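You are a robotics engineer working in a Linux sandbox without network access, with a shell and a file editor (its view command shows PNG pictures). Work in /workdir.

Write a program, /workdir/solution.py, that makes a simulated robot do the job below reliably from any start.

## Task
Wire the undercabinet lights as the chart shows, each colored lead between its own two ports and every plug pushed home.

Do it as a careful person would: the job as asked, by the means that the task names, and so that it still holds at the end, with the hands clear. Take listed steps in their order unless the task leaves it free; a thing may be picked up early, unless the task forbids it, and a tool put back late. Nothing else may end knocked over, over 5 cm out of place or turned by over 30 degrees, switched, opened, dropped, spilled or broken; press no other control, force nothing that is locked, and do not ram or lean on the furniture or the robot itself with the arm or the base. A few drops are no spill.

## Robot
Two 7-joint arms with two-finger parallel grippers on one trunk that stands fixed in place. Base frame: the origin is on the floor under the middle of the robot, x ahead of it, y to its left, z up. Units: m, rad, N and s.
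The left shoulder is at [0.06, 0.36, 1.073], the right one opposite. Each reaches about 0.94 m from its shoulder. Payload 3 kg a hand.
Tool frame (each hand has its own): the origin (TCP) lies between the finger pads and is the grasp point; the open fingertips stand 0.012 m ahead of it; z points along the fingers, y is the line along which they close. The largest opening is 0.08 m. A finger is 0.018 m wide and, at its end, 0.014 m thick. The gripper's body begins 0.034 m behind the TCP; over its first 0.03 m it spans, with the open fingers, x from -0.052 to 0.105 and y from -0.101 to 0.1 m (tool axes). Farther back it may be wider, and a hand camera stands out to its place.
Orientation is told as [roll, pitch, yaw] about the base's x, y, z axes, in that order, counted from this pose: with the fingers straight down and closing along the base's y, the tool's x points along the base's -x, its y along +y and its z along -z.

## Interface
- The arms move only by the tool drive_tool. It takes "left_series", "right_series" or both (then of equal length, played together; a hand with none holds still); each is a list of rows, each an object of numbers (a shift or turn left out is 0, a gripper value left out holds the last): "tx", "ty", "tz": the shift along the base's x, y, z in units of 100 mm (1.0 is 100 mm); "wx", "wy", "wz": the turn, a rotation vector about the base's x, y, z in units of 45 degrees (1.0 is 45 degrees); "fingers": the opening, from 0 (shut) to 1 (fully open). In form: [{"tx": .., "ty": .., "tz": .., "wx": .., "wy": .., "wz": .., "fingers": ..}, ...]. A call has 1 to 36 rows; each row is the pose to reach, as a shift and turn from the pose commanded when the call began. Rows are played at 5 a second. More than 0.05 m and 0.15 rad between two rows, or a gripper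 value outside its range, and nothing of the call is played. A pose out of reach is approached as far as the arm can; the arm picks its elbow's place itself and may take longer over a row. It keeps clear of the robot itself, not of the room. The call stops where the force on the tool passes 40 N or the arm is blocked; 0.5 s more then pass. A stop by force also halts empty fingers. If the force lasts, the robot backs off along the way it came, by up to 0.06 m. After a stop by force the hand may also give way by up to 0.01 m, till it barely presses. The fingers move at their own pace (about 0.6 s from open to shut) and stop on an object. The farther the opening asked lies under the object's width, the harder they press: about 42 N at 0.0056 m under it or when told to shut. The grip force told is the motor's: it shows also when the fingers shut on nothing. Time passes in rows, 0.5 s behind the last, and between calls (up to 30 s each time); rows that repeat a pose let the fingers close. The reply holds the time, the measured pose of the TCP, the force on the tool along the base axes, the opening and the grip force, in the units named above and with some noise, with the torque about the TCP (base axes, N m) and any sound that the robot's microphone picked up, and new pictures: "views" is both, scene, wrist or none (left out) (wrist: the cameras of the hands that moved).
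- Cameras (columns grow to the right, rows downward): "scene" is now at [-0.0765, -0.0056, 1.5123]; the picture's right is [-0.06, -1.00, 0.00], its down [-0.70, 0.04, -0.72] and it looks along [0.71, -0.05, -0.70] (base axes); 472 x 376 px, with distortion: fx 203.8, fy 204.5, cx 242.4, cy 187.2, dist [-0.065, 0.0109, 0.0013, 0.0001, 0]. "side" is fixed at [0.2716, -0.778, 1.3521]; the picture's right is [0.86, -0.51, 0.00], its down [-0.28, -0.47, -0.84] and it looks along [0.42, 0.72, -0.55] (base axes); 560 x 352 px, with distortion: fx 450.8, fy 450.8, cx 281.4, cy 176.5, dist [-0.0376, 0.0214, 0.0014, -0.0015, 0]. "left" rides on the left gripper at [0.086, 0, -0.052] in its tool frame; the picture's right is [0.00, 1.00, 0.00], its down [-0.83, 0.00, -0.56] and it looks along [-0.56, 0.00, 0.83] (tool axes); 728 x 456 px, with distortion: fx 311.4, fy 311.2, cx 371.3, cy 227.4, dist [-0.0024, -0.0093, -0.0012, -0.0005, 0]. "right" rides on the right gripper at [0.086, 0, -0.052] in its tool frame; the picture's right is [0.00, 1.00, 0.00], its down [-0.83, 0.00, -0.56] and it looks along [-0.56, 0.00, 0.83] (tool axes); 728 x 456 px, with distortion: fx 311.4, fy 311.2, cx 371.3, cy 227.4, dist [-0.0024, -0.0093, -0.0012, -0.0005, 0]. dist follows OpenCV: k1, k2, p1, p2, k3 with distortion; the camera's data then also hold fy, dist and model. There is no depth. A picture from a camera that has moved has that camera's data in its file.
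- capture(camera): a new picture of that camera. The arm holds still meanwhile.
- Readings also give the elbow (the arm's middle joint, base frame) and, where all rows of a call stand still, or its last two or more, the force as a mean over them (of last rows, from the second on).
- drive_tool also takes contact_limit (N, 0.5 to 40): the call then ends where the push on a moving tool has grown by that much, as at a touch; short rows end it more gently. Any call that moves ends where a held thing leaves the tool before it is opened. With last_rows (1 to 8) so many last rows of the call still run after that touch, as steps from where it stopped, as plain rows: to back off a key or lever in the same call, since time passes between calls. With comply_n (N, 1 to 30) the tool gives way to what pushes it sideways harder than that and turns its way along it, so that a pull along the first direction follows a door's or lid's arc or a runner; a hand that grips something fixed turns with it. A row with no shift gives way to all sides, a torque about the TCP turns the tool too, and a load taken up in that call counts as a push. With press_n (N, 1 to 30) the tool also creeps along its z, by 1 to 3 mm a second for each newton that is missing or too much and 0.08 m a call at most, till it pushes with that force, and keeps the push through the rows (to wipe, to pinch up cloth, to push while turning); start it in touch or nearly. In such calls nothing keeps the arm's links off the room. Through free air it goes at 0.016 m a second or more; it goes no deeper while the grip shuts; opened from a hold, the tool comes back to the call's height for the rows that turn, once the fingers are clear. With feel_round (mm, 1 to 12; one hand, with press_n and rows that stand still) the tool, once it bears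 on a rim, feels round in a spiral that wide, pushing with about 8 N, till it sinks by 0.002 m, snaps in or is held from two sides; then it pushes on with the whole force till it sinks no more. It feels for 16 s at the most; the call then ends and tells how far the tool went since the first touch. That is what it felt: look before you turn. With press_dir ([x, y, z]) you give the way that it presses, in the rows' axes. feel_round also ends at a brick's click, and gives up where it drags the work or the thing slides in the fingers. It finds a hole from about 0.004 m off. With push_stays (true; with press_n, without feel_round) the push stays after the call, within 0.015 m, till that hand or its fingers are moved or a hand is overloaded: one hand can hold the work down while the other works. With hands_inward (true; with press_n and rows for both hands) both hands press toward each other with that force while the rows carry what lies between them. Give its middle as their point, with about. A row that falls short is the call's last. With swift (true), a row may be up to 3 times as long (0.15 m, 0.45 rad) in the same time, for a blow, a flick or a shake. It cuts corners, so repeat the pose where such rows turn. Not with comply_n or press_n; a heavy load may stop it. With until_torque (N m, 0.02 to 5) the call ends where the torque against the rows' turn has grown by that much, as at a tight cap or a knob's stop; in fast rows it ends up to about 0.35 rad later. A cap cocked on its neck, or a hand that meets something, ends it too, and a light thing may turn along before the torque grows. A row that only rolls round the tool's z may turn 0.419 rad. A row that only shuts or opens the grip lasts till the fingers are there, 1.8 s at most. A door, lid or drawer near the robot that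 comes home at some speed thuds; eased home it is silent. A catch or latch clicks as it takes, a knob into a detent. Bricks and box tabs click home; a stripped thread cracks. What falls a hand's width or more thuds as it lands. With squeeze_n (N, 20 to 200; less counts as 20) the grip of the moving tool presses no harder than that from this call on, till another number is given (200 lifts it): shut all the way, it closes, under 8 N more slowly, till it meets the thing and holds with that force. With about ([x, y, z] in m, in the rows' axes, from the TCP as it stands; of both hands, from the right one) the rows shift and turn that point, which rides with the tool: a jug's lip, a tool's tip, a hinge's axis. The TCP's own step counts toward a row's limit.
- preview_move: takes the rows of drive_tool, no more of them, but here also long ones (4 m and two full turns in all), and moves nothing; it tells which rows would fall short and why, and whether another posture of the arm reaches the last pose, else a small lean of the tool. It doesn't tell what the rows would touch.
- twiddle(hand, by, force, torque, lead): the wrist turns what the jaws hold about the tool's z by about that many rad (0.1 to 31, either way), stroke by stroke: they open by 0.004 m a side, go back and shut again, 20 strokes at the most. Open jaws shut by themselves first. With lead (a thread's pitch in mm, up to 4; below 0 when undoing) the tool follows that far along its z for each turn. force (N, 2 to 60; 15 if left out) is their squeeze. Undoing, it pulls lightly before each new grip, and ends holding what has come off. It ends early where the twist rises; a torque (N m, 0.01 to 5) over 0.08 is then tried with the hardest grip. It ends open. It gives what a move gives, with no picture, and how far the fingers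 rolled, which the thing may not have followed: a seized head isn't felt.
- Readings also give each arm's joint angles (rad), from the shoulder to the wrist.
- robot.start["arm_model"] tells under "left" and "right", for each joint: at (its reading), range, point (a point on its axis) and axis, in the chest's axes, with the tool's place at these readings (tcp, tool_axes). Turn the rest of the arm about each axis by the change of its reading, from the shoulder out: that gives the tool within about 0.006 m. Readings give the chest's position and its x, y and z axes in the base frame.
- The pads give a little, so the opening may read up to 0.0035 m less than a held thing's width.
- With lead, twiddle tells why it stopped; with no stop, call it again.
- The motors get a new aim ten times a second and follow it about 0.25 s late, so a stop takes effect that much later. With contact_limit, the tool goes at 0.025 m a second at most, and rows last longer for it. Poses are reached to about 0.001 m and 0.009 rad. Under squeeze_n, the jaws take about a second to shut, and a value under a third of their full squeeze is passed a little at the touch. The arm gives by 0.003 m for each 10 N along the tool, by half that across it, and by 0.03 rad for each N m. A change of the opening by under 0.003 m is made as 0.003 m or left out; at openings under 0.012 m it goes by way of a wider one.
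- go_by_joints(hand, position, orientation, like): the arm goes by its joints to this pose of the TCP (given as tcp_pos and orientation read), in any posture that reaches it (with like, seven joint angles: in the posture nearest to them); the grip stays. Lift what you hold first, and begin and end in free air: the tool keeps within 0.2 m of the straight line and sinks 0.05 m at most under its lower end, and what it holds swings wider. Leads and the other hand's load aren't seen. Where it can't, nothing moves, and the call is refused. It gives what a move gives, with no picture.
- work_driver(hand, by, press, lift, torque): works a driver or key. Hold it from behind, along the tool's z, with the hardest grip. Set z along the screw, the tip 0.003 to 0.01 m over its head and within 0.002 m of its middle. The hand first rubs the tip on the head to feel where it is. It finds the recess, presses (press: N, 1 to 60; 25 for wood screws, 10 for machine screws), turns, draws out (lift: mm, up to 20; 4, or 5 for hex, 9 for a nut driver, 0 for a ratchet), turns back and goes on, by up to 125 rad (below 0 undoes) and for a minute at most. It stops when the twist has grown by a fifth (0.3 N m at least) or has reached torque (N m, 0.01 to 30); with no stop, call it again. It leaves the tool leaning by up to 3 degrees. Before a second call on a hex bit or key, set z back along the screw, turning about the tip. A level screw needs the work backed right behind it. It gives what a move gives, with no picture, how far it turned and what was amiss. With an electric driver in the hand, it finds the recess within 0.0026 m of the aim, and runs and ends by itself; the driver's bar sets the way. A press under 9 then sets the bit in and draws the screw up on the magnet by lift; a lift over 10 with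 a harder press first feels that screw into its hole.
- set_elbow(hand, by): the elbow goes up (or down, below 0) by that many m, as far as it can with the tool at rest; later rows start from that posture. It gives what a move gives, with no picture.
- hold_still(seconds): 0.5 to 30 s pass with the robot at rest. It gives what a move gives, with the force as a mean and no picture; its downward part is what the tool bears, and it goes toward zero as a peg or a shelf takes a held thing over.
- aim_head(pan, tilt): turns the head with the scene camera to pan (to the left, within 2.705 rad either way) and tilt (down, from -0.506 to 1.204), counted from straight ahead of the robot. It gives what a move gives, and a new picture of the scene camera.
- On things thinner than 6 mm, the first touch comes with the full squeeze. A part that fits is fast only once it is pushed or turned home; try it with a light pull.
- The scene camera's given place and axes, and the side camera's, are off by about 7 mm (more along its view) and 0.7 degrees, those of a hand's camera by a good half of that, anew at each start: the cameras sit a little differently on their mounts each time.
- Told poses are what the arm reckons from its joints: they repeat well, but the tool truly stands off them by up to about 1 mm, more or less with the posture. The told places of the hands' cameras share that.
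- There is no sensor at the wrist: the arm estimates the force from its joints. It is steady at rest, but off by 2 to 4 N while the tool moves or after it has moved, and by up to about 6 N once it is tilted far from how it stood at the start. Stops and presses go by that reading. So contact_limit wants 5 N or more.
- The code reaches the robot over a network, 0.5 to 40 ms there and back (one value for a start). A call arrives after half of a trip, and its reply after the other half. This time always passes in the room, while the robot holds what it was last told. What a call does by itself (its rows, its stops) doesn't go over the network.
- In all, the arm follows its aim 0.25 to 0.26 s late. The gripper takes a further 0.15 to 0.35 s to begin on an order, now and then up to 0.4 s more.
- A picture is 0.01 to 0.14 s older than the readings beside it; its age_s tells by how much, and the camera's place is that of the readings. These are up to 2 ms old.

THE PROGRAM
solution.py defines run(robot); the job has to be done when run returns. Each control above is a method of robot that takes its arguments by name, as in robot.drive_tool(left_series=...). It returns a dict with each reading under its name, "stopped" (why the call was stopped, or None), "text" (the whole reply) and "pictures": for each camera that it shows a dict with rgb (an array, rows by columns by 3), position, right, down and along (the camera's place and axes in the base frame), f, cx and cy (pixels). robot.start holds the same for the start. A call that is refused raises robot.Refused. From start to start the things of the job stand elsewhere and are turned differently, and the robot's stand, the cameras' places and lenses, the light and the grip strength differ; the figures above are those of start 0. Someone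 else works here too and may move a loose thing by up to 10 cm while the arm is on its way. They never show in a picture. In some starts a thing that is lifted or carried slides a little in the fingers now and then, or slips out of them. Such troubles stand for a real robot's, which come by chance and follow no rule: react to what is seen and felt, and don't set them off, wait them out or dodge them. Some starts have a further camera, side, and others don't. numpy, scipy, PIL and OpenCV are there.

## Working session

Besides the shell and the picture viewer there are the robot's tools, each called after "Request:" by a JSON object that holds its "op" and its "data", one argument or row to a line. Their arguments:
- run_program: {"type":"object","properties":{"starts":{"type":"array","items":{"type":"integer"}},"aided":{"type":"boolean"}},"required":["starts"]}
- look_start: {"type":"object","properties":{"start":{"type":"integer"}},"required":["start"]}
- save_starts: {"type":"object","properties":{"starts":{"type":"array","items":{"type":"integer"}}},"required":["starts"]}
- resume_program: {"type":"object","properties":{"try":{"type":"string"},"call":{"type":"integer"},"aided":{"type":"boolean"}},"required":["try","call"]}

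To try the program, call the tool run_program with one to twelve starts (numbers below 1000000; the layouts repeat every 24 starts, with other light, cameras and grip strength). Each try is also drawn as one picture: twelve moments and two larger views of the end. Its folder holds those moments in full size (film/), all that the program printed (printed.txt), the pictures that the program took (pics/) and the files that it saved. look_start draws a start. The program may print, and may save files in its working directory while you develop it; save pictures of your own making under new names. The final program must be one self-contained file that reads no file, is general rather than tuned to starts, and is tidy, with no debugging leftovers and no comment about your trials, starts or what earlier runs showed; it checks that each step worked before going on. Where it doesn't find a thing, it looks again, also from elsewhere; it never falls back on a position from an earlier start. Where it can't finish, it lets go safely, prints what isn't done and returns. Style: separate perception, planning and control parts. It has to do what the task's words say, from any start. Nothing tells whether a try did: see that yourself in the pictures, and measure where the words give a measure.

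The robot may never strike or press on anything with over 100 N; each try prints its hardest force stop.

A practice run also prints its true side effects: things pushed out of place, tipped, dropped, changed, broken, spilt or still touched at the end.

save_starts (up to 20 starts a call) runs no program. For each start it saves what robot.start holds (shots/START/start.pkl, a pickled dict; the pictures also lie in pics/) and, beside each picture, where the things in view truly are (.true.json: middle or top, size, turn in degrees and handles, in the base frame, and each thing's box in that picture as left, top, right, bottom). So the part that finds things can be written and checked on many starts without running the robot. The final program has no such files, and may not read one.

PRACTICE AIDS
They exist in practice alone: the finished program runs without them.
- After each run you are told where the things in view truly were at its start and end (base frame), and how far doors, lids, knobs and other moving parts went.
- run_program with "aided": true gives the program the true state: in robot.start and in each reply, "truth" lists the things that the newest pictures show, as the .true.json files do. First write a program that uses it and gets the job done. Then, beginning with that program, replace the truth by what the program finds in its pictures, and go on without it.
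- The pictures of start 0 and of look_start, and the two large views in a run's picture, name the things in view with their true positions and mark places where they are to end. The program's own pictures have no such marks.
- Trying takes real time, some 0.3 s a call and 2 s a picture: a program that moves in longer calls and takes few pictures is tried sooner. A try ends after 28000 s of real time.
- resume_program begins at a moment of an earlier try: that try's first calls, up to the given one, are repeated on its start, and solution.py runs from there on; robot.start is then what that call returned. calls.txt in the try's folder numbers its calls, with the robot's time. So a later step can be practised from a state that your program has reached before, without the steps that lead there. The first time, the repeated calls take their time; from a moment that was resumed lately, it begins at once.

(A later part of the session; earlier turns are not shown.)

```bash
cd /workdir/dev; cat src/50_grasps.py
```

```text
# --------------------------------------------------------------------------------------
# Planning: where the hand can go and how it takes hold
# --------------------------------------------------------------------------------------

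FINGER_HALF = 0.009  # this and the following: the hand in its tool frame
FINGERTIP = 0.012
FINGER_THICKNESS = 0.014
HAND_BOXES = np.array([[(-0.021, -0.101, -0.2), (0.021, 0.101, -0.034)],
                       [(-0.030, -0.101, -0.2), (0.030, 0.101, -0.060)],
                       [(-0.052, -0.017, -0.2), (0.0, 0.017, -0.045)],
                       [(0.060, -0.016, -0.2), (0.090, 0.016, -0.050)]])
HAND_POINTS = np.array([(x, y, high[2]) for low, high in HAND_BOXES
                        for x in np.linspace(low[0], high[0], 4) for y in np.linspace(low[1], high[1], 7)]
                       + [(0.105, y, -0.072) for y in (-0.016, 0.016)])
SHOULDERS = {"left": np.array([0.06, 0.36, 1.073]), "right": np.array([0.06, -0.36, 1.073])}
HEADING_RANGES = {"left": np.radians([-150, 85]), "right": np.radians([-85, 150])}
WRIST_REACH = 0.70
RELEASE_OPENING = 0.024
LONG_TAIL = 0.07  # with more cord than this between them, a plug no longer follows the fingers' moves
IMPOSSIBLE = 1000.0


def spare_reach(shoulder, places, axes):
    """How much farther the arm could stretch at these tool poses."""
    along = axes[..., 2]
    offset = places - 0.207 * along - shoulder
    outward = unit(offset - (offset * along).sum(-1, keepdims=True) * along)
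    return WRIST_REACH - np.linalg.norm(offset - 0.088 * outward, axis=-1)


def reach_cost(shoulder, places, axes):
    spare = spare_reach(shoulder, places, axes)
    return np.where(spare > 0.0, 0.3 * ramp(spare, 0.04, 0.0) + 0.1 * ramp(spare, 0.3, 0.0), IMPOSSIBLE)


def finger_corners(openings):
    """The corners of the fingertips in the tool frame, for each opening."""
    signs = np.array(list(itertools.product((-1, 1), (-1, 1))))
    corners = np.empty((len(openings), 4, 3))
    corners[..., 0], corners[..., 2] = signs[:, 0] * FINGER_HALF, FINGERTIP
    corners[..., 1] = signs[:, 1] * (openings[:, None] / 2 + FINGER_THICKNESS)
    return corners


def fixture_cost(places, axes, openings):
    """The cost of the hand coming too near the devices, the bench top or its front edge."""
    body = np.einsum("nij,mj->nmi", axes, HAND_POINTS) + places[:, None]
    tips = np.einsum("nij,nmj->nmi", axes, finger_corners(openings)) + places[:, None]
    points = np.concatenate([body, tips], 1)
    room = np.maximum(-points[..., 0], points[..., 2] - DEVICE_TOP).min(1)
    room = np.minimum(room, body[..., 2].min(1) - 0.012)
    refused = (room < 0.003) | (places[:, 0] < 0.01 - BENCH_DEPTH)
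    return np.where(refused, IMPOSSIBLE, 0.5 * ramp(room, 0.008, 0.003))


def bare_places(views, shoulder):
    """Two places of the bench top, free of leads, that the hand on this shoulder can touch."""
    outward = np.sign(shoulder[1]) * np.arange(0.14, 0.4, 0.01)
    places = np.array(list(itertools.product(np.arange(0.04 - BENCH_DEPTH, -0.064, 0.01), outward, [0.0])))
    costs = share_of_leads(views, places) + 0.02 * (abs(places[:, 1]) + reach_cost(shoulder, places, FINGERS_DOWN))
    first = places[costs.argmin()]
    return first, places[(costs + (np.linalg.norm(places - first, axis=1) < 0.06)).argmin()]


def spheres_of(plug, body=True, cord=slice(None)):
    """Rows of centre, radius, and the costs of meeting the sphere with a finger or the hand's body."""
    rows = [(*centre, CORD_RADIUS, 6.0, 0.3) for centre in plug.cord[cord]]
    if body:
        cost = 12.0 if plug.port is None else 100.0
        rows += [(*plug.pose.apply((x, 0.0, 0.0)), radius, cost, cost) for x, radius in (
            (0.021, 0.003), (0.008, 0.008), (0.001, 0.008), (-0.006, 0.008), (-0.016, 0.0045), (-0.021, 0.004))]
    return np.reshape(rows, (-1, 6))


def clutter_cost(places, axes, openings, spheres, margin=0.0):
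    """The cost of what the hand would land on or shut in, coming down along its fingers."""
    near = (spheres[:, :2] > places[:, :2].min(0) - 0.13) & (spheres[:, :2] < places[:, :2].max(0) + 0.13)
    spheres = spheres[near.all(1)]
    local = (spheres[:, :3] - places[:, None]) @ axes
    radii, finger_costs, body_costs = spheres[:, 3:].T
    x, y, z = np.moveaxis(local, 2, 0)
    outer = np.reshape(openings, (-1, 1)) / 2 + FINGER_THICKNESS + 0.012 * ramp(z, -0.006, -0.026)
    room = np.maximum.reduce([abs(x) - FINGER_HALF, abs(y) - outer, z - FINGERTIP + 0.002]) - radii
    cost = (finger_costs * ramp(room, 0.005 + margin, -0.002) ** 2).max(1, initial=0.0)
    high = spheres[:, 2] > 0.015
    for start, end in HAND_BOXES:
        room = np.maximum(start - local[:, high], local[:, high] - end).max(-1) - radii[high]
        cost += (body_costs[high] * ramp(room, 0.004, -0.001) ** 2).max(1, initial=0.0)
    return cost


def hanging_loop(left, right):
    """The plan view of a springy lead between the poses of its left and right plug."""
    start, end = (pose.apply((SLEEVE_END, 0.0, 0.0))[:2] for pose in (left, right))
    s = (np.arange(40) + 0.5) / 40
    straight = left.heading + np.pi + (np.pi + right.heading - left.heading) * s
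    bends = np.stack([s * (1 - s), s * (1 - s) * (1 - 2 * s)], 1)

    def cord(shape):
        angles = straight + bends @ shape
        return start + np.cumsum(np.stack([np.cos(angles), np.sin(angles)], 1), 0) * CORD_LENGTH / len(s)

    shape = least_squares(lambda shape: np.r_[cord(shape)[-1] - end, 0.0005 * shape], np.zeros(2), max_nfev=20).x
    return np.vstack([left.p[:2], start, cord(shape), right.p[:2]])


def covering(points, places, headings, doubt):
    """From 0 to 1: how likely these points (plan view) keep the fingers off plugs that lie so."""
    x, y = np.moveaxis((points - places[..., None, :2]) @ frame(headings)[..., :2, :2], -1, 0)
    room = np.maximum(abs(x + 0.004) - 0.011, abs(y) - 0.026).min(-1, initial=1.0)
    return ramp(room, doubt, -doubt / 2)


@dataclass(frozen=True, eq=False)
class Scene:
    """What the planner knows; misses are tool poses at which taking hold has failed."""

    plugs: list
    ports: np.ndarray
    chart: list
    shoulders: dict
    misses: list

    def partners(self, plug):
        return [other for other in self.plugs if other.colour == plug.colour and other is not plug]

    def spheres_around(self, plug, partner_cord=slice(None)):
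        """The spheres of all the other plugs and their cords."""
        return np.vstack([np.zeros((0, 6))] + [
            spheres_of(other, cord=partner_cord if other.colour == plug.colour else slice(None))
            for other in self.plugs if other is not plug])

    def cords_to_come(self, plug):
        """The plan view of where the other unfinished leads will hang."""
        unfinished = {other.colour for other in self.plugs if other.port is None} - {plug.colour}
        return np.vstack([np.zeros((0, 2))] + [
            hanging_loop(*map(home_pose, self.ports[np.array(self.chart) == colour])) for colour in unfinished])

    def repetition_cost(self, places, axes):
        return sum(3.0 * (np.linalg.norm(places - miss.p, axis=1) < 0.008) * (axes[..., 1] @ miss.axes[:, 1] > 0.97)
                   for miss in self.misses)


@dataclass(frozen=True, eq=False)
class Grasp:
    """A way to take hold.

    width is that of what the fingers will hold, tail the length of cord between them and
    the plug, and grip the plug's pose in the tool frame once they are shut.
    """

    side: str
    tool: Pose
    opening: float
    width: float
    tail: float
    grip: Pose
    cost: float

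    @property
    def on_cord(self):
        return self.tail > 0.0


class Holds:
    """The many ways to close the fingers on one spot (a pose along a lead), as arrays."""

    def __init__(self, plug, spot, tail, spheres, scene, reverse=False):
        self.tail, on_cord = tail, tail > 0.0
        twist, tilt, slack, raised = (a.ravel() for a in np.meshgrid(
            np.radians([0, -10, 10, -20, 20, -32, 32]), np.radians([6, 12, 18, 24]), (0.013, 0.007),
            [0.0] if on_cord else (0.0, 0.004)))
        heading, rise = (spot.heading + np.pi, -spot.rise) if reverse else (spot.heading, spot.rise)
        self.width = 2 * (CORD_RADIUS if on_cord else PLUG_HALF * abs(frame(heading)[:, 1] @ spot.axes[:, 1:]).sum())
        self.headings = wrap(heading + twist)
        self.axes = tool_axes(self.headings, tilt + rise)
        self.openings = self.width / np.cos(twist) + 2 * FINGER_HALF * np.tan(abs(twist)) + slack
        sag = -np.einsum("nj,nmj->nm", self.axes[:, 2], finger_corners(self.openings)).min(1)
        lowest = (max(0.0, spot.p[2] - 0.016) if on_cord
                  else max(0.0012, spot.p[2] - 0.006 - FINGER_HALF * abs(np.sin(rise))))
        self.places = spot.p - 0.007 * self.axes[..., 2]
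        self.places[:, 2] = lowest + raised + sag
        self.costs = (0.8 * (twist / 0.5) ** 2 + 1.5 * abs(tilt - np.radians(12)) + 0.4 * (slack < 0.01)
                      + 1.5 * (raised > 0) + fixture_cost(self.places, self.axes, self.openings)
                      + clutter_cost(self.places, self.axes, self.openings, spheres)
                      + scene.repetition_cost(self.places, self.axes))
        plug_places = spot.p + frame(twist) @ (plug.pose.p - spot.p)
        self.grip_places = np.einsum("nji,nj->ni", self.axes, plug_places - self.places)
        self.grip_axes = self.axes.transpose(0, 2, 1) @ frame(plug.pose.heading + twist, plug.pose.rise)

    def best(self, side, shoulder, extra_costs):
        low, high = HEADING_RANGES[side]
        usable = (self.headings > low) & (self.headings < high)
        costs = np.where(usable, self.costs + reach_cost(shoulder, self.places, self.axes), IMPOSSIBLE) + extra_costs
        k = costs.argmin()
        return Grasp(side, Pose(self.places[k], self.axes[k]), self.openings[k], self.width, self.tail,
                     Pose(self.grip_places[k], self.grip_axes[k]), costs[k])


def body_spot(plug, along):
    return plug.pose @ Pose(np.array([along, 0.0, 0.0]), np.eye(3))


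def cord_stations(plug):
    """Every other point of the plug's cord: its number, and the length of cord up to it."""
    return [(k, path_length(plug.cord[:k + 1])) for k in range(1, len(plug.cord) - 2, 2)]


def cord_spot(plug, k):
    x, y, z = unit(plug.cord[k - 1] - plug.cord[k + 1])
    return Pose(plug.cord[k], frame(np.arctan2(y, x), np.clip(np.arcsin(z), -0.2, 0.2)))


def wiring_grasp(plug, mouth, scene):
    """The best grasp with which one hand can take the plug and push it into this port."""
    spheres = np.vstack([scene.spheres_around(plug), spheres_of(plug, False, slice(12, None))])
    grasps = []
    for along, extra in ((-0.002, 0.0), (-0.005, 0.15), (-0.008, 0.7)):
        holds = Holds(plug, body_spot(plug, along), 0.0, spheres, scene)
        axes = holds.grip_axes.transpose(0, 2, 1)
        places = home_pose(mouth).p - np.einsum("nij,nj->ni", axes, holds.grip_places)
        at_port = extra + fixture_cost(places, axes, np.full(len(places), RELEASE_OPENING))
        grasps += [holds.best(side, shoulder, at_port + reach_cost(shoulder, places + (0.01, 0.0, 0.0), axes))
                   for side, shoulder in scene.shoulders.items()]
    return min(grasps, key=lambda grasp: grasp.cost)


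def moving_grasps(plug, spot, tail, spheres, scene, extra_cost):
    """Each hand's best grasp at a spot; where the lead runs along the row, either way round."""
    ways = [Holds(plug, spot, tail, spheres, scene, reverse) for reverse in (False, True)[:1 + (abs(spot.heading) > 1)]]
    return [holds.best(side, shoulder, extra_cost) for holds in ways for side, shoulder in scene.shoulders.items()]


def shifting_grasps(plug, scene):
    """Grasps on the plug, or on its cord so close by that the plug goes along with the hand."""
    spheres = scene.spheres_around(plug)
    spots = [(cord_spot(plug, k), tail, 0.6 + 20 * tail) for k, tail in cord_stations(plug) if tail < LONG_TAIL]
    if not plug.hidden:
        spots += [(body_spot(plug, along), 0.0, 20 * abs(along)) for along in (0.008, 0.001, -0.006, -0.011)]
    return [grasp for spot, tail, extra in spots for grasp in moving_grasps(plug, spot, tail, spheres, scene, extra)]


def towing_grasps(plug, scene):
    """Grasps far along the cord, on either half of it, from which the plug can only trail behind."""
    ends = [plug, *scene.partners(plug)]
    others = np.vstack([spheres_of(other, cord=slice(0 if other in ends else None)) for other in scene.plugs])
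    own = np.vstack([spheres_of(end, body=False) for end in ends])
    grasps = []
    for end in ends:
        for k, run in cord_stations(end):
            if run >= LONG_TAIL:
                spot, tail = cord_spot(end, k), run if end is plug else CORD_LENGTH - run
                spheres = np.vstack([others, own[np.linalg.norm(own[:, :3] - spot.p, axis=1) > 0.025]])
                grasps += moving_grasps(plug, spot, tail, spheres, scene, 6.0 * tail)
    return grasps


def stretch_cost(places, grasp, plug, scene):
    """The cost of the hand going so far that the cord tightens against a wired partner."""
    spans = [np.linalg.norm(places - other.cord[0], axis=1) for other in scene.partners(plug) if other.port is not None]
    stretch = sum(spans) / (CORD_LENGTH - grasp.tail)
    return 8.0 * ramp(stretch, 0.7, 0.88) + IMPOSSIBLE * (stretch > 0.88)


def towing_place(grasp, plug, mouth, scene):
    """Where to draw a cord so that its plug trails out into the open: the tool's pose and its cost."""
    places = np.array(list(itertools.product(np.arange(-0.215, -0.06, 0.015),
                                             grasp.tool.p[1] + np.arange(-0.3, 0.301, 0.02), [grasp.tool.p[2] + 0.015])))
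    axes = np.tile(grasp.tool.axes, (len(places), 1, 1))
    trail, length = (plug.pose.p - places) * (1.0, 1.0, 0.0), grasp.tail - SLEEVE_END
    spots = np.c_[(places + length * unit(trail))[:, :2], np.full(len(places), 2 * PLUG_HALF)]
    drawn = np.linalg.norm(trail, axis=1) - length
    costs = 20.0 * ramp(drawn, 0.06, -0.03) + 4.0 * abs(spots[:, 1] - mouth[1]) + 4.0 * ramp(spots[:, 0], -0.12, -0.04)
    costs += stretch_cost(places, grasp, plug, scene) + reach_cost(scene.shoulders[grasp.side], places, axes)
    costs += fixture_cost(places, axes, np.full(len(places), grasp.opening))

    few = np.argsort(costs)[:60]
    spheres = scene.spheres_around(plug, partner_cord=slice(14))
    costs = costs[few] + 0.5 * clutter_cost(places[few], axes[few], grasp.opening, spheres)
    costs += 0.5 * clutter_cost(spots[few], tool_axes(np.arctan2(trail[few, 1], trail[few, 0])), 0.027, spheres, 0.02)
    return Pose(places[few[costs.argmin()]], grasp.tool.axes), costs.min()


def resting_place(grasp, plug, mouth, scene):
    """Where to lay a held plug so that it is easy to wire: the tool's pose and its cost."""
    x, y, heading = (a.ravel() for a in np.meshgrid(np.arange(-0.185, -0.06, 0.015),
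                                                    plug.pose.p[1] + np.arange(-0.15, 0.151, 0.015),
                                                    np.radians([0, -25, 25, -60, 60])))
    spots = np.stack([x, y, np.full_like(x, PLUG_HALF)], 1)
    held = grasp.tool @ grasp.grip
    turn = wrap(heading - held.heading)
    axes = frame(turn) @ grasp.tool.axes
    places = spots + frame(turn) @ (grasp.tool.p - held.p)
    places[:, 2] = grasp.tool.p[2] + 0.001 - (0.0 if grasp.on_cord else max(held.p[2] - PLUG_HALF, 0.0))
    slack = grasp.on_cord * np.linalg.norm(grasp.grip.p)
    moved = np.linalg.norm(spots - plug.pose.p, axis=1)

    costs = 2.0 * moved + 4.0 * ramp(moved, 0.02 + 0.5 * slack, 0.01) + 4.0 * abs(y - mouth[1]) + 1.2 * heading ** 2
    costs += 0.3 * abs(turn) + ramp(x, -0.1, -0.06) * (1.0 + 6.0 * abs(heading)) + 0.5 * ramp(x, -0.155, -0.185)
    pull = np.linalg.norm(places - plug.pose.p, axis=1) - np.linalg.norm(grasp.tool.p - plug.pose.p)
    costs += ramp(grasp.tail, 0.04, 0.09) * (8.0 * ramp(pull, 0.06, 0.0) + 2.0 * abs(turn))
    for partner in scene.partners(plug):
        span = np.linalg.norm(spots - partner.pose.p, axis=1)
        costs += 5.0 * ramp(span, 0.19, 0.28) + 2.0 * ramp(span, 0.07, 0.03)
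        if partner.port is not None:
            costs += 3.0 * ramp((y - partner.pose.p[1]) * np.sign(mouth[1] - partner.pose.p[1]), 0.06, 0.02)
    low, high = HEADING_RANGES[grasp.side]
    tool_heading = Pose(grasp.tool.p, grasp.tool.axes @ FINGERS_DOWN).heading + turn
    costs[(tool_heading < low) | (tool_heading > high) | (abs(turn) > 2.4)] = IMPOSSIBLE
    costs += fixture_cost(places, axes, np.full(len(places), grasp.opening))
    costs += stretch_cost(places, grasp, plug, scene) + reach_cost(scene.shoulders[grasp.side], places, axes)
    usual = tool_axes(0.0, np.radians(18))
    onward = [np.minimum(spare_reach(shoulder, spots + 0.008 * UP, usual), 0.02)
              for shoulder in scene.shoulders.values() if spare_reach(shoulder, mouth + 0.008 * UP, usual) > -0.01]
    costs += 30.0 * (0.02 - np.max(onward or [0.0], 0))

    few = np.argsort(costs)[:400]
    spheres = scene.spheres_around(plug, partner_cord=slice(14))
    costs = costs[few] + 0.5 * clutter_cost(places[few], axes[few], grasp.opening, spheres)
    costs += clutter_cost(spots[few] + (-0.003, 0.0, 0.007), tool_axes(heading[few], np.radians(12)),
                          0.027, spheres, margin=0.012 + 0.2 * slack)
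    costs += 4.0 * covering(scene.cords_to_come(plug), spots[few], heading[few], 0.02)
    best = few[costs.argmin()]
    return Pose(places[best], axes[best]), costs.min()
```

```bash
cd /workdir/dev; cat src/75_hand.py src/90_job.py
```

```text
# --------------------------------------------------------------------------------------
# Control: handling a plug
# --------------------------------------------------------------------------------------

CARRY_HEIGHT = 0.064
STAND_OFF = 0.038  # how far short of home the plug is lined up with its port
PIN_LENGTH = PIN_TIP - PLUG_FRONT
TAUT = 14.0  # the pull in N at which a carried lead counts as caught
FIRM = 33.0  # the force in N that seats or unseats most plugs
SEATING, UNSEATING = "snap", "pop"  # how a plug sounds as it goes home and as it comes out


class Setback(Exception):
    """A step did not work; the hand lets go and the scene is looked at afresh."""


def backed_off(pose, distance):
    return pose.shifted(-distance * pose.axes[:, 2])


def rest_step(arm):
    """Out of the other arm's way and well above the bench."""
    return Step(Pose(np.array([-0.24, arm.shoulder[1] + 0.06 * arm.sign, 0.23]), FINGERS_DOWN))


class Handling:
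    """One hand's dealings with one plug; tugged_out tells that they pulled another from its port."""

    def __init__(self, arms, grasp):
        self.arms = arms
        self.arm = arms.by_side[grasp.side]
        self.grasp = grasp
        self.grip = grasp.grip
        self.tugged_out = False

    def move(self, *steps, **options):
        reply = self.arms.move({self.arm: list(steps)}, **options)
        self.tugged_out |= UNSEATING in reply["text"]
        return reply

    @property
    def plug_pose(self):
        return self.arm.pose @ self.grip

    def tool_for(self, plug_pose):
        return plug_pose @ self.grip.inverse()

    def hover(self):
        """Bring the hand over the plug, the other out of its way, and return a close view."""
        other = self.arms.other(self.arm)
        above = backed_off(self.grasp.tool, 0.06)
        steps = [Step(backed_off(above, 0.05), TRAVEL, self.grasp.opening), Step(above), Step()]
        self.arms.move({other: [rest_step(other)], self.arm: steps})
        if not self.arm.is_at(above, 0.005, 0.05):
            raise Setback("the hand did not get over the plug")
        return self.arm.view(self.arms.capture(self.arm))

    def take(self, grasp):
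        """Come down on the plug and shut the fingers."""
        self.grasp, self.grip = grasp, grasp.grip
        above = backed_off(grasp.tool, 0.06)
        steps = [Step(backed_off(grasp.tool, 0.035), CARRY, grasp.opening)]
        if not self.arm.is_at(above, 0.003, 0.03) or abs(self.arm.opening - grasp.opening) > 0.003:
            steps[:0] = [Step(above, CARRY, grasp.opening)] * 2
        self.move(*steps)
        self.move(Step(grasp.tool, CREEP), pressing=True, contact_limit=10.0)
        if not self.arm.is_at(grasp.tool, 0.005, 0.04):
            raise Setback("something kept the fingers from coming down")
        self.move(Step(opening=0.0), pressing=True)
        if not grasp.on_cord:
            x, _, z = self.arm.pose.inverse().apply((grasp.tool @ grasp.grip).p)
            self.grip = Pose(np.array([x, 0.0, z]), grasp.grip.axes)
        self.check_hold()

    def check_hold(self):
        low, high = (0.0008, 0.0145) if self.grasp.on_cord else (2 * PLUG_HALF - 0.0035, self.grasp.width + 0.002)
        if not low < self.arm.opening < high:
            raise Setback("the fingers do not hold the plug")

    def withdraw(self):
        """If the pin is at the devices, draw the plug straight back; return whether it is free."""
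        if self.grasp.on_cord or self.plug_pose.apply((PIN_TIP, 0.0, 0.0))[0] < -0.002:
            return True
        back = self.arm.pose.shifted((-0.005 - PIN_LENGTH, 0.0, 0.0))
        reply = self.arms.move({self.arm: [Step(back, CREEP)]}, contact_limit=FIRM)
        self.check_hold()
        return not reply["stopped"]

    def carry_to(self, tool):
        """Take the plug up, over and down; return whether the lead allowed it."""
        steps = [Step(way.shifted(max(CARRY_HEIGHT - (way @ self.grip).p[2], 0.0) * UP), CARRY)
                 for way in (self.arm.pose, tool)]
        return not self.move(*steps, Step(tool, CARRY), contact_limit=TAUT)["stopped"]

    def line_up(self, mouth):
        """Carry the plug in front of its port and see how it now sits in the fingers."""
        ahead = self.tool_for(home_pose(mouth).shifted((-STAND_OFF, 0.0, 0.0)))
        arrived = self.carry_to(ahead) and self.arm.is_at(ahead, 0.006, 0.06)
        self.check_hold()
        if not arrived:
            self.set_down(self.grasp.tool)
            raise Setback("the plug could not be carried to its port")
        view = self.arm.view(self.arms.capture(self.arm))
        error = pin_height_error(view, self.plug_pose)
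        self.grip = self.grip.shifted(self.grip.axes[:, 2] * error * ramp(abs(error), 0.0008, 0.002))
        return view

    def push_home(self, mouth):
        """Push the plug into the port, feeling for the hole if need be; return whether it snapped home."""
        home = home_pose(mouth)

        def snaps(steps, **options):
            return SEATING in self.move(*steps, pressing=True, **options)["text"]

        def to_depths(speed, *depths):
            return [Step(self.tool_for(home.shifted((depth, 0.0, 0.0))), speed) for depth in depths]

        snapped = snaps(to_depths(CREEP, -0.018, -0.003), contact_limit=12.0)
        if snapped or home.p[0] - self.plug_pose.p[0] < PIN_LENGTH + 0.001:
            snapped |= snaps(to_depths(0.7 * CREEP, 0.009), contact_limit=FIRM)
        if not snapped:
            snapped = snaps([Step(), Step()], press_n=20.0, feel_round=7.0, press_dir=self.arm.bench.axes[:, 0].tolist())
            home = Pose(np.r_[home.p[0], self.plug_pose.p[1:]], home.axes)
            snapped |= snaps(to_depths(CREEP, 0.012), contact_limit=FIRM if snapped else 40.0)
        return snapped

    def plug_in(self, mouth):
        """Return whether the plug is now home; one that a firm pull leaves in its port was so already."""
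        if not self.withdraw():
            return np.linalg.norm(self.plug_pose.p - home_pose(mouth).p) < 0.008
        self.line_up(mouth)
        return self.push_home(mouth)

    def set_down(self, tool):
        """Set the plug down at this tool pose or, if its lead is caught, short of it."""
        if not self.withdraw():
            raise Setback("the plug is stuck in a port")
        arrived = self.carry_to(tool.shifted(0.012 * UP))
        if not arrived:
            self.check_hold()
            self.give_way()
            tool = self.arm.pose.shifted((tool.p[2] - self.arm.pose.p[2]) * UP)
        self.move(Step(tool, CREEP), pressing=True, contact_limit=8.0)
        if not arrived:
            raise Setback("the lead is caught")

    def give_way(self):
        """Follow the pull of a taut cord a little way, but not toward the devices if they are near."""
        pose = self.arm.pose
        shift = 0.025 * unit(self.arm.force @ self.arm.bench.axes * (1.0, 1.0, 0.0))
        shift[0] = min(shift[0], max(-0.07 - pose.p[0], 0.0))
        self.move(Step(pose.shifted(shift), CARRY), contact_limit=TAUT)

    def let_go(self):
        """Ease off any push, open the fingers a little and draw the hand up, freeing it from cords."""
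        self.move(Step(self.arm.pose, CARRY), Step(opening=max(self.arm.opening, RELEASE_OPENING)), pressing=True)
        for opening in (None, 0.05, 0.0, 0.03):
            up = backed_off(self.arm.pose, max(0.12 - self.arm.pose.p[2], 0.0))
            if not self.move(Step(up, CARRY, opening), contact_limit=TAUT)["stopped"]:
                return
            self.give_way()


# --------------------------------------------------------------------------------------
# The job
# --------------------------------------------------------------------------------------

MOST_ERRANDS = 60

# Places to look from, for both hands at once: x, the distance to the hand's own side,
# a shift to the left, z, and the tilt and heading in degrees.
OVERVIEW = ((0.60, 0.19, 0.0, 0.0, 0, 0), (0.66, 0.19, -0.06, -0.03, 12, 30),
            (0.70, 0.19, 0.0, -0.05, 22, 0), (0.66, 0.19, 0.06, -0.03, 12, -30))
PORT_VIEWS = (((-0.12, 0.19, 0.07, 0.2, 15, -35), (-0.10, 0.19, 0.0, 0.14, 25, 0), (-0.12, 0.19, -0.07, 0.2, 15, 35)),
              ((-0.12, 0.28, 0.0, 0.14, 25, 0),), ((-0.12, 0.14, 0.0, 0.14, 30, 0),))
SURVEYS = (((-0.08, 0.15, 0.0, 0.21, -15, 0), (-0.17, 0.24, 0.0, 0.19, 0, 0)),
           ((-0.12, 0.36, 0.0, 0.22, -8, 0), (-0.24, 0.15, 0.0, 0.22, -8, 0)),
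           ((-0.09, 0.27, 0.0, 0.17, -15, 0), (-0.2, 0.15, 0.0, 0.17, 0, 0)))
INSPECTION = ((-0.055, 0.14, 0.0, 0.15, -5, 0), (-0.055, 0.26, 0.0, 0.15, -5, 0))
CHART_VIEWS = ((-0.08, 0.0, 0.0, 0.26, 40, 0), (-0.04, 0.06, 0.0, 0.28, 45, 0), (-0.14, -0.05, 0.0, 0.26, 45, 0))
ASIDE = (-0.18, 0.36, 0.0, 0.22, 5, 0)


def lookout(arm, place):
    x, outward, shift, z, tilt, heading = place
    pose = Pose(np.array([x, outward * arm.sign + shift, z]), tool_axes(np.radians(heading), np.radians(tilt)))
    return [Step(arm.within_reach(pose), TRAVEL, FULL_OPENING)]


def first_that_works(attempt, choices):
    """The result of the attempt for the first choice with which it raises no Trouble."""
    for choice in choices[:-1]:
        try:
            return attempt(choice)
        except Trouble:
            continue
    return attempt(choices[-1])


class Setup:
    """Finds the bench, the chart and the ports, and calibrates the hand cameras on the way."""

    def __init__(self, arms):
        self.arms = arms
        self.album = {arm: [(arms.robot.start["pictures"][arm.side], arm.opening)] for arm in arms}
        self.middle = 0.6 * np.mean([arm.pose.p[1] for arm in arms]) - 0.03
        self.height = min(arm.pose.p[2] for arm in arms) - 0.05

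    def photograph(self, places):
        for arm, picture in self.arms.photograph({arm: lookout(arm, place) for arm, place in places.items()}).items():
            self.album[arm].append((picture, arm.opening))

    def views(self, arm):
        return [arm.view(*entry) for entry in self.album[arm]]

    def find_bench(self, shift):
        """Look around from high above for the bench and the row of devices, then feel for the top."""
        for place in np.array(OVERVIEW) + (shift, 0.0, self.middle + shift, self.height, 0.0, 0.0):
            self.photograph(dict.fromkeys(self.arms, place))
        mounts, points = {}, {}
        for arm in self.arms:
            views = self.views(arm)
            mounts[arm], points[arm] = calibrate_mount(views, matched_features(views), (24.0, 9.0, 3.0, 1.8))
        cloud = np.vstack(list(points.values()))
        bench = find_bench(cloud, rough_top(cloud))
        for arm in self.arms:
            arm.mount, arm.bench = mounts[arm], bench
        views = [view for arm in self.arms for view in self.views(arm)[-len(OVERVIEW):]]
        touches = [bare_places(views, arm.shoulder) for arm in self.arms]
        tops = [touch_bench(self.arms, dict(zip(self.arms, places))) for places in zip(*touches)]
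        for arm in self.arms:
            arm.bench = arm.bench.shifted(min(top[arm] for top in tops) * UP)

    def read_chart(self, choice):
        place, arm = choice
        self.photograph({arm: place, self.arms.other(arm): ASIDE})
        return read_chart(arm.view(*self.album[arm][-1]))

    def find_ports(self, places):
        """Look at the devices from close by, settle where each arm reckons them, and find the ports."""
        for place in places:
            self.photograph(dict.fromkeys(self.arms, place))
        for arm in [*self.arms] * 2:
            mount, bench = refine_calibration(self.views(arm))
            arm.mount, arm.bench = arm.mount @ mount, arm.bench @ bench
        for arm in self.arms:
            arm.mount = arm.mount.shifted((-finger_offset(self.views(arm)), 0.0, 0.0))
        gap = sideways_gap(*map(self.views, self.arms))
        for arm in self.arms:
            arm.bench = arm.bench.shifted(arm.bench.axes[:, 1] * arm.sign * gap / 2)
        return find_ports([view for arm in self.arms for view in self.views(arm)], 2 * len(COLOURS))

    def ports_and_chart(self):
        first_that_works(self.find_bench, (0.0, -0.04, 0.04))
        ports = first_that_works(self.find_ports, PORT_VIEWS)
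        nearer_first = sorted(self.arms, key=lambda arm: abs(arm.shoulder[1]))
        return ports, first_that_works(self.read_chart, list(itertools.product(CHART_VIEWS, nearer_first)))


class Wiring:
    """Surveys the leads and runs errands until every plug is home."""

    def __init__(self, arms, ports, chart):
        self.arms, self.ports, self.chart = arms, ports, chart
        self.filled = set()
        self.doubted = set()
        self.tries = Counter()
        self.misses = []

    def look_from(self, places):
        return [arm.view(picture) for place in places
                for arm, picture in self.arms.photograph({arm: lookout(arm, place) for arm in self.arms}).items()]

    def forget_emptied_ports(self, views):
        self.filled = {port for port in self.filled if port_evidence(views, self.chart[port], self.ports[port]) > -0.4}

    def survey(self):
        """Find the plugs and choose an errand, looking from further places while no sure one turns up."""
        views = []
        for places in SURVEYS:
            views += self.look_from(places)
            self.forget_emptied_ports(views)
            scene = Scene(find_plugs(views, self.ports, self.chart, self.filled), self.ports, self.chart,
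                          {arm.side: arm.shoulder for arm in self.arms}, self.misses)
            errand = next_errand(scene, self.tries)
            if errand and not errand.plug.hidden:
                break
        return errand, scene, views

    def all_home(self):
        """Once every port counts as filled, look closely; a plug that seems to stand out is seated anew."""
        if len(self.filled) == len(self.ports):
            views = self.look_from(INSPECTION)
            self.forget_emptied_ports(views)
            doubts = set(np.flatnonzero(standing_out(views, self.ports) > 0.0035).tolist()) - self.doubted
            self.filled -= doubts
            self.doubted |= doubts
        return len(self.filled) == len(self.ports)

    @staticmethod
    def confirm(errand, scene, views, close_view):
        """The errand and the scene, corrected by a close view."""
        if any(has_moved(close_view, plug) for plug in scene.plugs if plug.port is None):
            raise Setback("a lead has moved")
        side, views = errand.grasp.side, views + [close_view]
        plugs = {plug: seen_again(plug, views) if plug.colour == errand.plug.colour else plug for plug in scene.plugs}
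        scene = replace(scene, plugs=list(plugs.values()))
        better = plan_errand(errand.kind, plugs[errand.plug], errand.port,
                             replace(scene, shoulders={side: scene.shoulders[side]}))
        if better.cost > errand.cost + 2.0:
            raise Setback("the plug is harder to take than it seemed")
        return better, scene

    def carry_out(self, errand, scene, views):
        hand = Handling(self.arms, errand.grasp)
        mouth = self.ports[errand.port]
        self.tries[errand.port, errand.kind] += 1
        try:
            errand, scene = self.confirm(errand, scene, views, hand.hover())
            hand.take(errand.grasp)
            if errand.kind != WIRE:
                hand.set_down(errand.rest)
            elif hand.plug_in(mouth):
                self.filled.add(errand.port)
            else:
                hand.set_down(resting_place(errand.grasp, errand.plug, mouth, scene)[0])
        except (Setback, self.arms.robot.Refused):
            self.misses.append(errand.grasp.tool)
        hand.let_go()
        if hand.tugged_out:
            self.filled -= {other.port for other in scene.partners(errand.plug)}

    def wire(self):
        for _ in range(MOST_ERRANDS):
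            errand, scene, views = self.survey()
            if errand is None:
                break
            self.carry_out(errand, scene, views)
            if self.all_home():
                break
        self.arms.move({arm: [rest_step(arm)] for arm in self.arms})

    def report(self):
        missing = [f"{colour} in port {port + 1} from the left"
                   for port, colour in enumerate(self.chart) if port not in self.filled]
        return "Not done: " + ", ".join(missing) + "." if missing else "All plugs are home."


def run(robot):
    arms = Arms(robot)
    try:
        wiring = Wiring(arms, *Setup(arms).ports_and_chart())
    except (Trouble, robot.Refused) as trouble:
        print(f"Nothing is wired: {trouble}.")
        return
    try:
        wiring.wire()
    except robot.Refused as refusal:
        print(f"A move was refused: {refusal}")
    print(wiring.report())
```

```bash
cd /workdir/dev; cat src/00_head.py src/70_arms.py; diff src_013/50_grasps.py src/50_grasps.py | head -120
```

```text
"""Wire the undercabinet lights as the chart shows.

The two hand cameras calibrate themselves, find the bench, the row of ports and the
chart, and then survey the leads before every move.  A planner picks the next plug so
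that wired leads cover loose plugs as little as possible; a plug that cannot be taken
where it lies is first moved to a free place.

Unless a name says otherwise, places are given in the bench frame: x into the ports
(zero at the devices' fronts), y to the left along the row, z up from the bench top.
"""
import itertools
from collections import Counter
from dataclasses import dataclass, field, replace
from functools import cache, cached_property

import cv2
import numpy as np
from scipy import ndimage
from scipy.optimize import least_squares
from scipy.spatial.transform import Rotation

# --------------------------------------------------------------------------------------
# Sizes of the parts (m) and plain geometry
# --------------------------------------------------------------------------------------

COLOURS = ("red", "yellow", "green", "blue", "black", "white")
SIDES = ("left", "right")

PLUG_HALF = 0.007  # half the width of a plug's square body
PLUG_FRONT = 0.014  # this and the next three: along the plug's axis, from its middle
PLUG_REAR = -0.012
PIN_TIP = 0.024
SLEEVE_END = -0.024
CORD_RADIUS = 0.0023
CORD_LENGTH = 0.315
HOLE_RADIUS = 0.0032
DEVICE_TOP = 0.074
BENCH_DEPTH = 0.245  # from the devices to the front edge
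BENCH_HALF_WIDTH = 0.55
PORT_BAND = np.array([0.02, 0.05])  # heights between which ports are looked for

UP = np.array([0.0, 0.0, 1.0])
FINGERS_DOWN = np.diag([-1.0, 1.0, -1.0])


class Trouble(Exception):
    """Something that the job needs could not be found or done."""


def unit(v):
    v = np.asarray(v, float)
    return v / np.maximum(np.linalg.norm(v, axis=-1, keepdims=True), 1e-12)


def wrap(angle):
    return (angle + np.pi) % (2 * np.pi) - np.pi


def frame(heading=0.0, rise=0.0, roll=0.0):
    """Axes whose x has this heading, rises by this angle and is rolled about itself."""
    angles = np.stack(np.broadcast_arrays(heading, np.negative(rise), roll), -1)
    return Rotation.from_euler("ZYX", angles).as_matrix()


def tool_axes(heading=0.0, tilt=0.0, roll=0.0):
    """Tool axes with the fingers down, leaning by tilt toward the heading."""
    return frame(heading, 0.0, roll) @ frame(0.0, tilt) @ FINGERS_DOWN


def turn_between(start, end):
    return Rotation.from_matrix(end @ start.T).as_rotvec()


def resample(points, count):
    """Evenly spaced points along a polyline."""
    run = np.r_[0.0, np.cumsum(np.linalg.norm(np.diff(points, axis=0), axis=1))]
    at = np.linspace(0.0, run[-1], count)
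    return np.stack([np.interp(at, run, column) for column in points.T], 1)


def path_length(points):
    return np.linalg.norm(np.diff(points, axis=-2), axis=-1).sum(-1)


def ramp(value, zero_at, one_at):
    return np.clip((value - zero_at) / (one_at - zero_at), 0.0, 1.0)


@dataclass(frozen=True, eq=False)
class Pose:
    """A place and a set of axes (columns)."""

    p: np.ndarray
    axes: np.ndarray

    def __matmul__(self, other):
        return Pose(self.apply(other.p), self.axes @ other.axes)

    def apply(self, points):
        return np.asarray(points) @ self.axes.T + self.p

    def inverse(self):
        return Pose(-self.p @ self.axes, self.axes.T)

    def shifted(self, shift):
        return Pose(self.p + shift, self.axes)

    @property
    def heading(self):
        return np.arctan2(self.axes[1, 0], self.axes[0, 0])

    @property
    def rise(self):
        return np.arcsin(self.axes[2, 0])


SAME_PLACE = Pose(np.zeros(3), np.eye(3))


# --------------------------------------------------------------------------------------
# Control: moving the arms
# --------------------------------------------------------------------------------------

FULL_OPENING = 0.08
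ROWS_PER_SECOND = 5
TRAVEL, CARRY, CREEP = 0.24, 0.16, 0.025  # speeds in m/s


@dataclass(frozen=True, eq=False)
class Step:
    """Go straight to a tool pose (None: stay), with the fingers set to this opening."""

    pose: Pose | None = None
    speed: float = TRAVEL
    opening: float | None = None


class Arm:
    """One arm: its readings, its commanded pose, and its own reckoning of camera and bench."""

    def __init__(self, side, readings):
        self.side = side
        self.sign = 1.0 if side == "left" else -1.0
        self.bench = SAME_PLACE
        self.mount = SAME_PLACE
        self.read(readings)
        self.aim = self.measured

    def read(self, readings):
        turn = Rotation.from_euler("xyz", readings[f"{self.side}_orientation"]).as_matrix()
        self.measured = Pose(np.array(readings[f"{self.side}_tcp_pos"], float), turn @ FINGERS_DOWN)
        self.opening = readings[f"{self.side}_gripper_width"]
        self.force = np.array(readings[f"{self.side}_wrist_force"], float)

    @property
    def pose(self):
        return self.bench.inverse() @ self.measured

    @property
    def shoulder(self):
        return self.bench.inverse().apply(SHOULDERS[self.side])

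    def is_at(self, pose, distance, angle):
        return (np.linalg.norm(pose.p - self.pose.p) < distance
                and np.linalg.norm(turn_between(pose.axes, self.pose.axes)) < angle)

    def view(self, picture, opening=None):
        return View(picture, self.opening if opening is None else opening, self.mount, self.bench.inverse())

    def within_reach(self, pose):
        """The pose, drawn toward the shoulder as far as the arm's length asks."""
        lack = max(0.02 - spare_reach(self.shoulder, pose.p, pose.axes), 0.0)
        return pose.shifted(1.2 * lack * unit((self.shoulder - pose.p) * (1.0, 1.0, 0.0)))

    def waypoints(self, steps):
        """One pose (base frame) and opening for each row."""
        points, start = [], self.aim
        for step in steps:
            end = start if step.pose is None else self.bench @ step.pose
            shift, turn = end.p - start.p, turn_between(start.axes, end.axes)
            count = int(np.ceil(max(np.linalg.norm(shift) * ROWS_PER_SECOND / step.speed,
                                    np.linalg.norm(turn) / 0.145, 1.0)))
            points += [(Pose(start.p + share * shift, Rotation.from_rotvec(share * turn).as_matrix() @ start.axes),
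                        step.opening) for share in np.arange(1, count + 1) / count]
            start = end
        return points

    def row(self, pose, opening):
        values = np.r_[(pose.p - self.aim.p) / 0.1, turn_between(self.aim.axes, pose.axes) / (np.pi / 4)]
        row = dict(zip(("tx", "ty", "tz", "wx", "wy", "wz"), values.tolist()))
        return row if opening is None else {**row, "fingers": float(ramp(opening, 0.0, FULL_OPENING))}


class Arms:
    """Both arms, driven together."""

    def __init__(self, robot):
        self.robot = robot
        self.by_side = {side: Arm(side, robot.start) for side in SIDES}

    def __iter__(self):
        return iter(self.by_side.values())

    def other(self, arm):
        return next(other for other in self if other is not arm)

    def move(self, plans, pressing=False, look=False, **options):
        """Play each arm's steps and return the last reply; a stop ends the move."""
        paths = {arm: arm.waypoints(steps) for arm, steps in plans.items()}
        length = max(map(len, paths.values()))
        for first in range(0, length, 36):
            rows = range(first, min(first + 36, length))
            pieces = {arm: [path[min(k, len(path) - 1)] for k in rows] for arm, path in paths.items()}
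            series = {f"{arm.side}_series": [arm.row(*point) for point in piece] for arm, piece in pieces.items()}
            views = {"views": "wrist"} if look and rows.stop == length else {}
            reply = self.robot.drive_tool(**series, **views, **options)
            for arm in self:
                arm.read(reply)
            for arm, piece in pieces.items():
                arm.aim = piece[-1][0]
                strayed = not pressing and not arm.is_at(arm.bench.inverse() @ arm.aim, 0.0016, 0.025)
                if reply["stopped"] or strayed or "press_n" in options:
                    arm.aim = arm.measured
            if reply["stopped"]:
                break
        return reply

    def photograph(self, plans):
        """Move, come to rest, and return a picture from each hand that was given steps."""
        reply = self.move({arm: steps + [Step()] for arm, steps in plans.items()}, look=True)
        pictures = reply.get("pictures") or {}
        return {arm: pictures.get(arm.side) or self.capture(arm) for arm in plans}

    def capture(self, arm):
        """A picture from a hand at rest; its next rows then count from where it truly came to stand."""
        arm.aim = arm.measured
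        return self.robot.capture(camera=arm.side)["pictures"][arm.side]


def touch_bench(arms, places):
    """Touch the bench top lightly at a place for each arm, and return how high each found it."""

    def fingertips_at(arm, height, speed):
        return [Step(Pose(places[arm] + (height + FINGERTIP) * UP, FINGERS_DOWN), speed, 0.0)]

    tops = {}
    for height in (0.07, 0.024):
        arms.move({arm: fingertips_at(arm, height, TRAVEL) for arm in arms})
    for arm in arms:
        if not arms.move({arm: fingertips_at(arm, -0.016, 0.5 * CREEP)}, contact_limit=7.0)["stopped"]:
            arms.move({each: fingertips_at(each, 0.1, CARRY) for each in arms})
            raise Trouble("the bench top is not where it seemed to be")
        tops[arm] = arm.pose.p[2] - FINGERTIP
        arms.move({arm: fingertips_at(arm, 0.07, CARRY)})
    return tops


18a19
> LONG_TAIL = 0.07  # with more cord than this between them, a plug no longer follows the fingers' moves
90a92,113
> def hanging_loop(left, right):
>     """The plan view of a springy lead between the poses of its left and right plug."""
>     start, end = (pose.apply((SLEEVE_END, 0.0, 0.0))[:2] for pose in (left, right))
>     s = (np.arange(40) + 0.5) / 40
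>     straight = left.heading + np.pi + (np.pi + right.heading - left.heading) * s
>     bends = np.stack([s * (1 - s), s * (1 - s) * (1 - 2 * s)], 1)
> 
>     def cord(shape):
>         angles = straight + bends @ shape
>         return start + np.cumsum(np.stack([np.cos(angles), np.sin(angles)], 1), 0) * CORD_LENGTH / len(s)
> 
>     shape = least_squares(lambda shape: np.r_[cord(shape)[-1] - end, 0.0005 * shape], np.zeros(2), max_nfev=20).x
>     return np.vstack([left.p[:2], start, cord(shape), right.p[:2]])
> 
> 
> def covering(points, places, headings, doubt):
>     """From 0 to 1: how likely these points (plan view) keep the fingers off plugs that lie so."""
>     x, y = np.moveaxis((points - places[..., None, :2]) @ frame(headings)[..., :2, :2], -1, 0)
>     room = np.maximum(abs(x + 0.004) - 0.011, abs(y) - 0.026).min(-1, initial=1.0)
>     return ramp(room, doubt, -doubt / 2)
> 
> 
96a120
>     chart: list
108a133,138
>     def cords_to_come(self, plug):
>         """The plan view of where the other unfinished leads will hang."""
>         unfinished = {other.colour for other in self.plugs if other.port is None} - {plug.colour}
>         return np.vstack([np.zeros((0, 2))] + [
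>             hanging_loop(*map(home_pose, self.ports[np.array(self.chart) == colour])) for colour in unfinished])
> 
173a204,208
> def cord_stations(plug):
>     """Every other point of the plug's cord: its number, and the length of cord up to it."""
>     return [(k, path_length(plug.cord[:k + 1])) for k in range(1, len(plug.cord) - 2, 2)]
> 
> 
192a228,233
> def moving_grasps(plug, spot, tail, spheres, scene, extra_cost):
>     """Each hand's best grasp at a spot; where the lead runs along the row, either way round."""
>     ways = [Holds(plug, spot, tail, spheres, scene, reverse) for reverse in (False, True)[:1 + (abs(spot.heading) > 1)]]
>     return [holds.best(side, shoulder, extra_cost) for holds in ways for side, shoulder in scene.shoulders.items()]
> 
> 
194c235
<     """For each hand, the best grasp on the plug or its cord that is good enough to move it."""
---
>     """Grasps on the plug, or on its cord so close by that the plug goes along with the hand."""
196,197c237
<     spots = [(cord_spot(plug, k), path_length(plug.cord[:k + 1]), 0.6 + 0.1 * k)
<              for k in range(1, len(plug.cord) - 2, 2)]
---
>     spots = [(cord_spot(plug, k), tail, 0.6 + 20 * tail) for k, tail in cord_stations(plug) if tail < LONG_TAIL]
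200,206c240,281
<     grasps = {side: [] for side in scene.shoulders}
<     for spot, tail, extra in spots:
<         for reverse in (False, True)[:1 + (abs(spot.heading) > 1.0)]:
<             holds = Holds(plug, spot, tail, spheres, scene, reverse)
<             for side, shoulder in scene.shoulders.items():
<                 grasps[side].append(holds.best(side, shoulder, extra))
<     return [min(group, key=lambda grasp: grasp.cost) for group in grasps.values() if group]
---
>     return [grasp for spot, tail, extra in spots for grasp in moving_grasps(plug, spot, tail, spheres, scene, extra)]
> 
> 
> def towing_grasps(plug, scene):
>     """Grasps far along the cord, on either half of it, from which the plug can only trail behind."""
>     ends = [plug, *scene.partners(plug)]
>     others = np.vstack([spheres_of(other, cord=slice(0 if other in ends else None)) for other in scene.plugs])
>     own = np.vstack([spheres_of(end, body=False) for end in ends])
>     grasps = []
>     for end in ends:
>         for k, run in cord_stations(end):
>             if run >= LONG_TAIL:
>                 spot, tail = cord_spot(end, k), run if end is plug else CORD_LENGTH - run
>                 spheres = np.vstack([others, own[np.linalg.norm(own[:, :3] - spot.p, axis=1) > 0.025]])
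>                 grasps += moving_grasps(plug, spot, tail, spheres, scene, 6.0 * tail)
>     return grasps
> 
> 
> def stretch_cost(places, grasp, plug, scene):
>     """The cost of the hand going so far that the cord tightens against a wired partner."""
>     spans = [np.linalg.norm(places - other.cord[0], axis=1) for other in scene.partners(plug) if other.port is not None]
>     stretch = sum(spans) / (CORD_LENGTH - grasp.tail)
>     return 8.0 * ramp(stretch, 0.7, 0.88) + IMPOSSIBLE * (stretch > 0.88)
> 
> 
> def towing_place(grasp, plug, mouth, scene):
>     """Where to draw a cord so that its plug trails out into the open: the tool's pose and its cost."""
>     places = np.array(list(itertools.product(np.arange(-0.215, -0.06, 0.015),
>                                              grasp.tool.p[1] + np.arange(-0.3, 0.301, 0.02), [grasp.tool.p[2] + 0.015])))
>     axes = np.tile(grasp.tool.axes, (len(places), 1, 1))
>     trail, length = (plug.pose.p - places) * (1.0, 1.0, 0.0), grasp.tail - SLEEVE_END
>     spots = np.c_[(places + length * unit(trail))[:, :2], np.full(len(places), 2 * PLUG_HALF)]
>     drawn = np.linalg.norm(trail, axis=1) - length
>     costs = 20.0 * ramp(drawn, 0.06, -0.03) + 4.0 * abs(spots[:, 1] - mouth[1]) + 4.0 * ramp(spots[:, 0], -0.12, -0.04)
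>     costs += stretch_cost(places, grasp, plug, scene) + reach_cost(scene.shoulders[grasp.side], places, axes)
>     costs += fixture_cost(places, axes, np.full(len(places), grasp.opening))
> 
>     few = np.argsort(costs)[:60]
>     spheres = scene.spheres_around(plug, partner_cord=slice(14))
>     costs = costs[few] + 0.5 * clutter_cost(places[few], axes[few], grasp.opening, spheres)
>     costs += 0.5 * clutter_cost(spots[few], tool_axes(np.arctan2(trail[few, 1], trail[few, 0])), 0.027, spheres, 0.02)
>     return Pose(places[few[costs.argmin()]], grasp.tool.axes), costs.min()
211c286
<     x, y, heading = (a.ravel() for a in np.meshgrid(np.arange(-0.2, -0.06, 0.015),
---
>     x, y, heading = (a.ravel() for a in np.meshgrid(np.arange(-0.185, -0.06, 0.015),
222d296
<     pull = np.linalg.norm(places - plug.pose.p, axis=1) - np.linalg.norm(grasp.tool.p - plug.pose.p)
225c299,300
<     costs += 0.3 * abs(turn) + ramp(x, -0.1, -0.06) * (1.0 + 6.0 * abs(heading)) + 0.5 * ramp(x, -0.17, -0.2)
---
>     costs += 0.3 * abs(turn) + ramp(x, -0.1, -0.06) * (1.0 + 6.0 * abs(heading)) + 0.5 * ramp(x, -0.155, -0.185)
>     pull = np.linalg.norm(places - plug.pose.p, axis=1) - np.linalg.norm(grasp.tool.p - plug.pose.p)
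231,232d305
<             stretch = np.linalg.norm(places - partner.cord[0], axis=1) / (CORD_LENGTH - grasp.tail)
```

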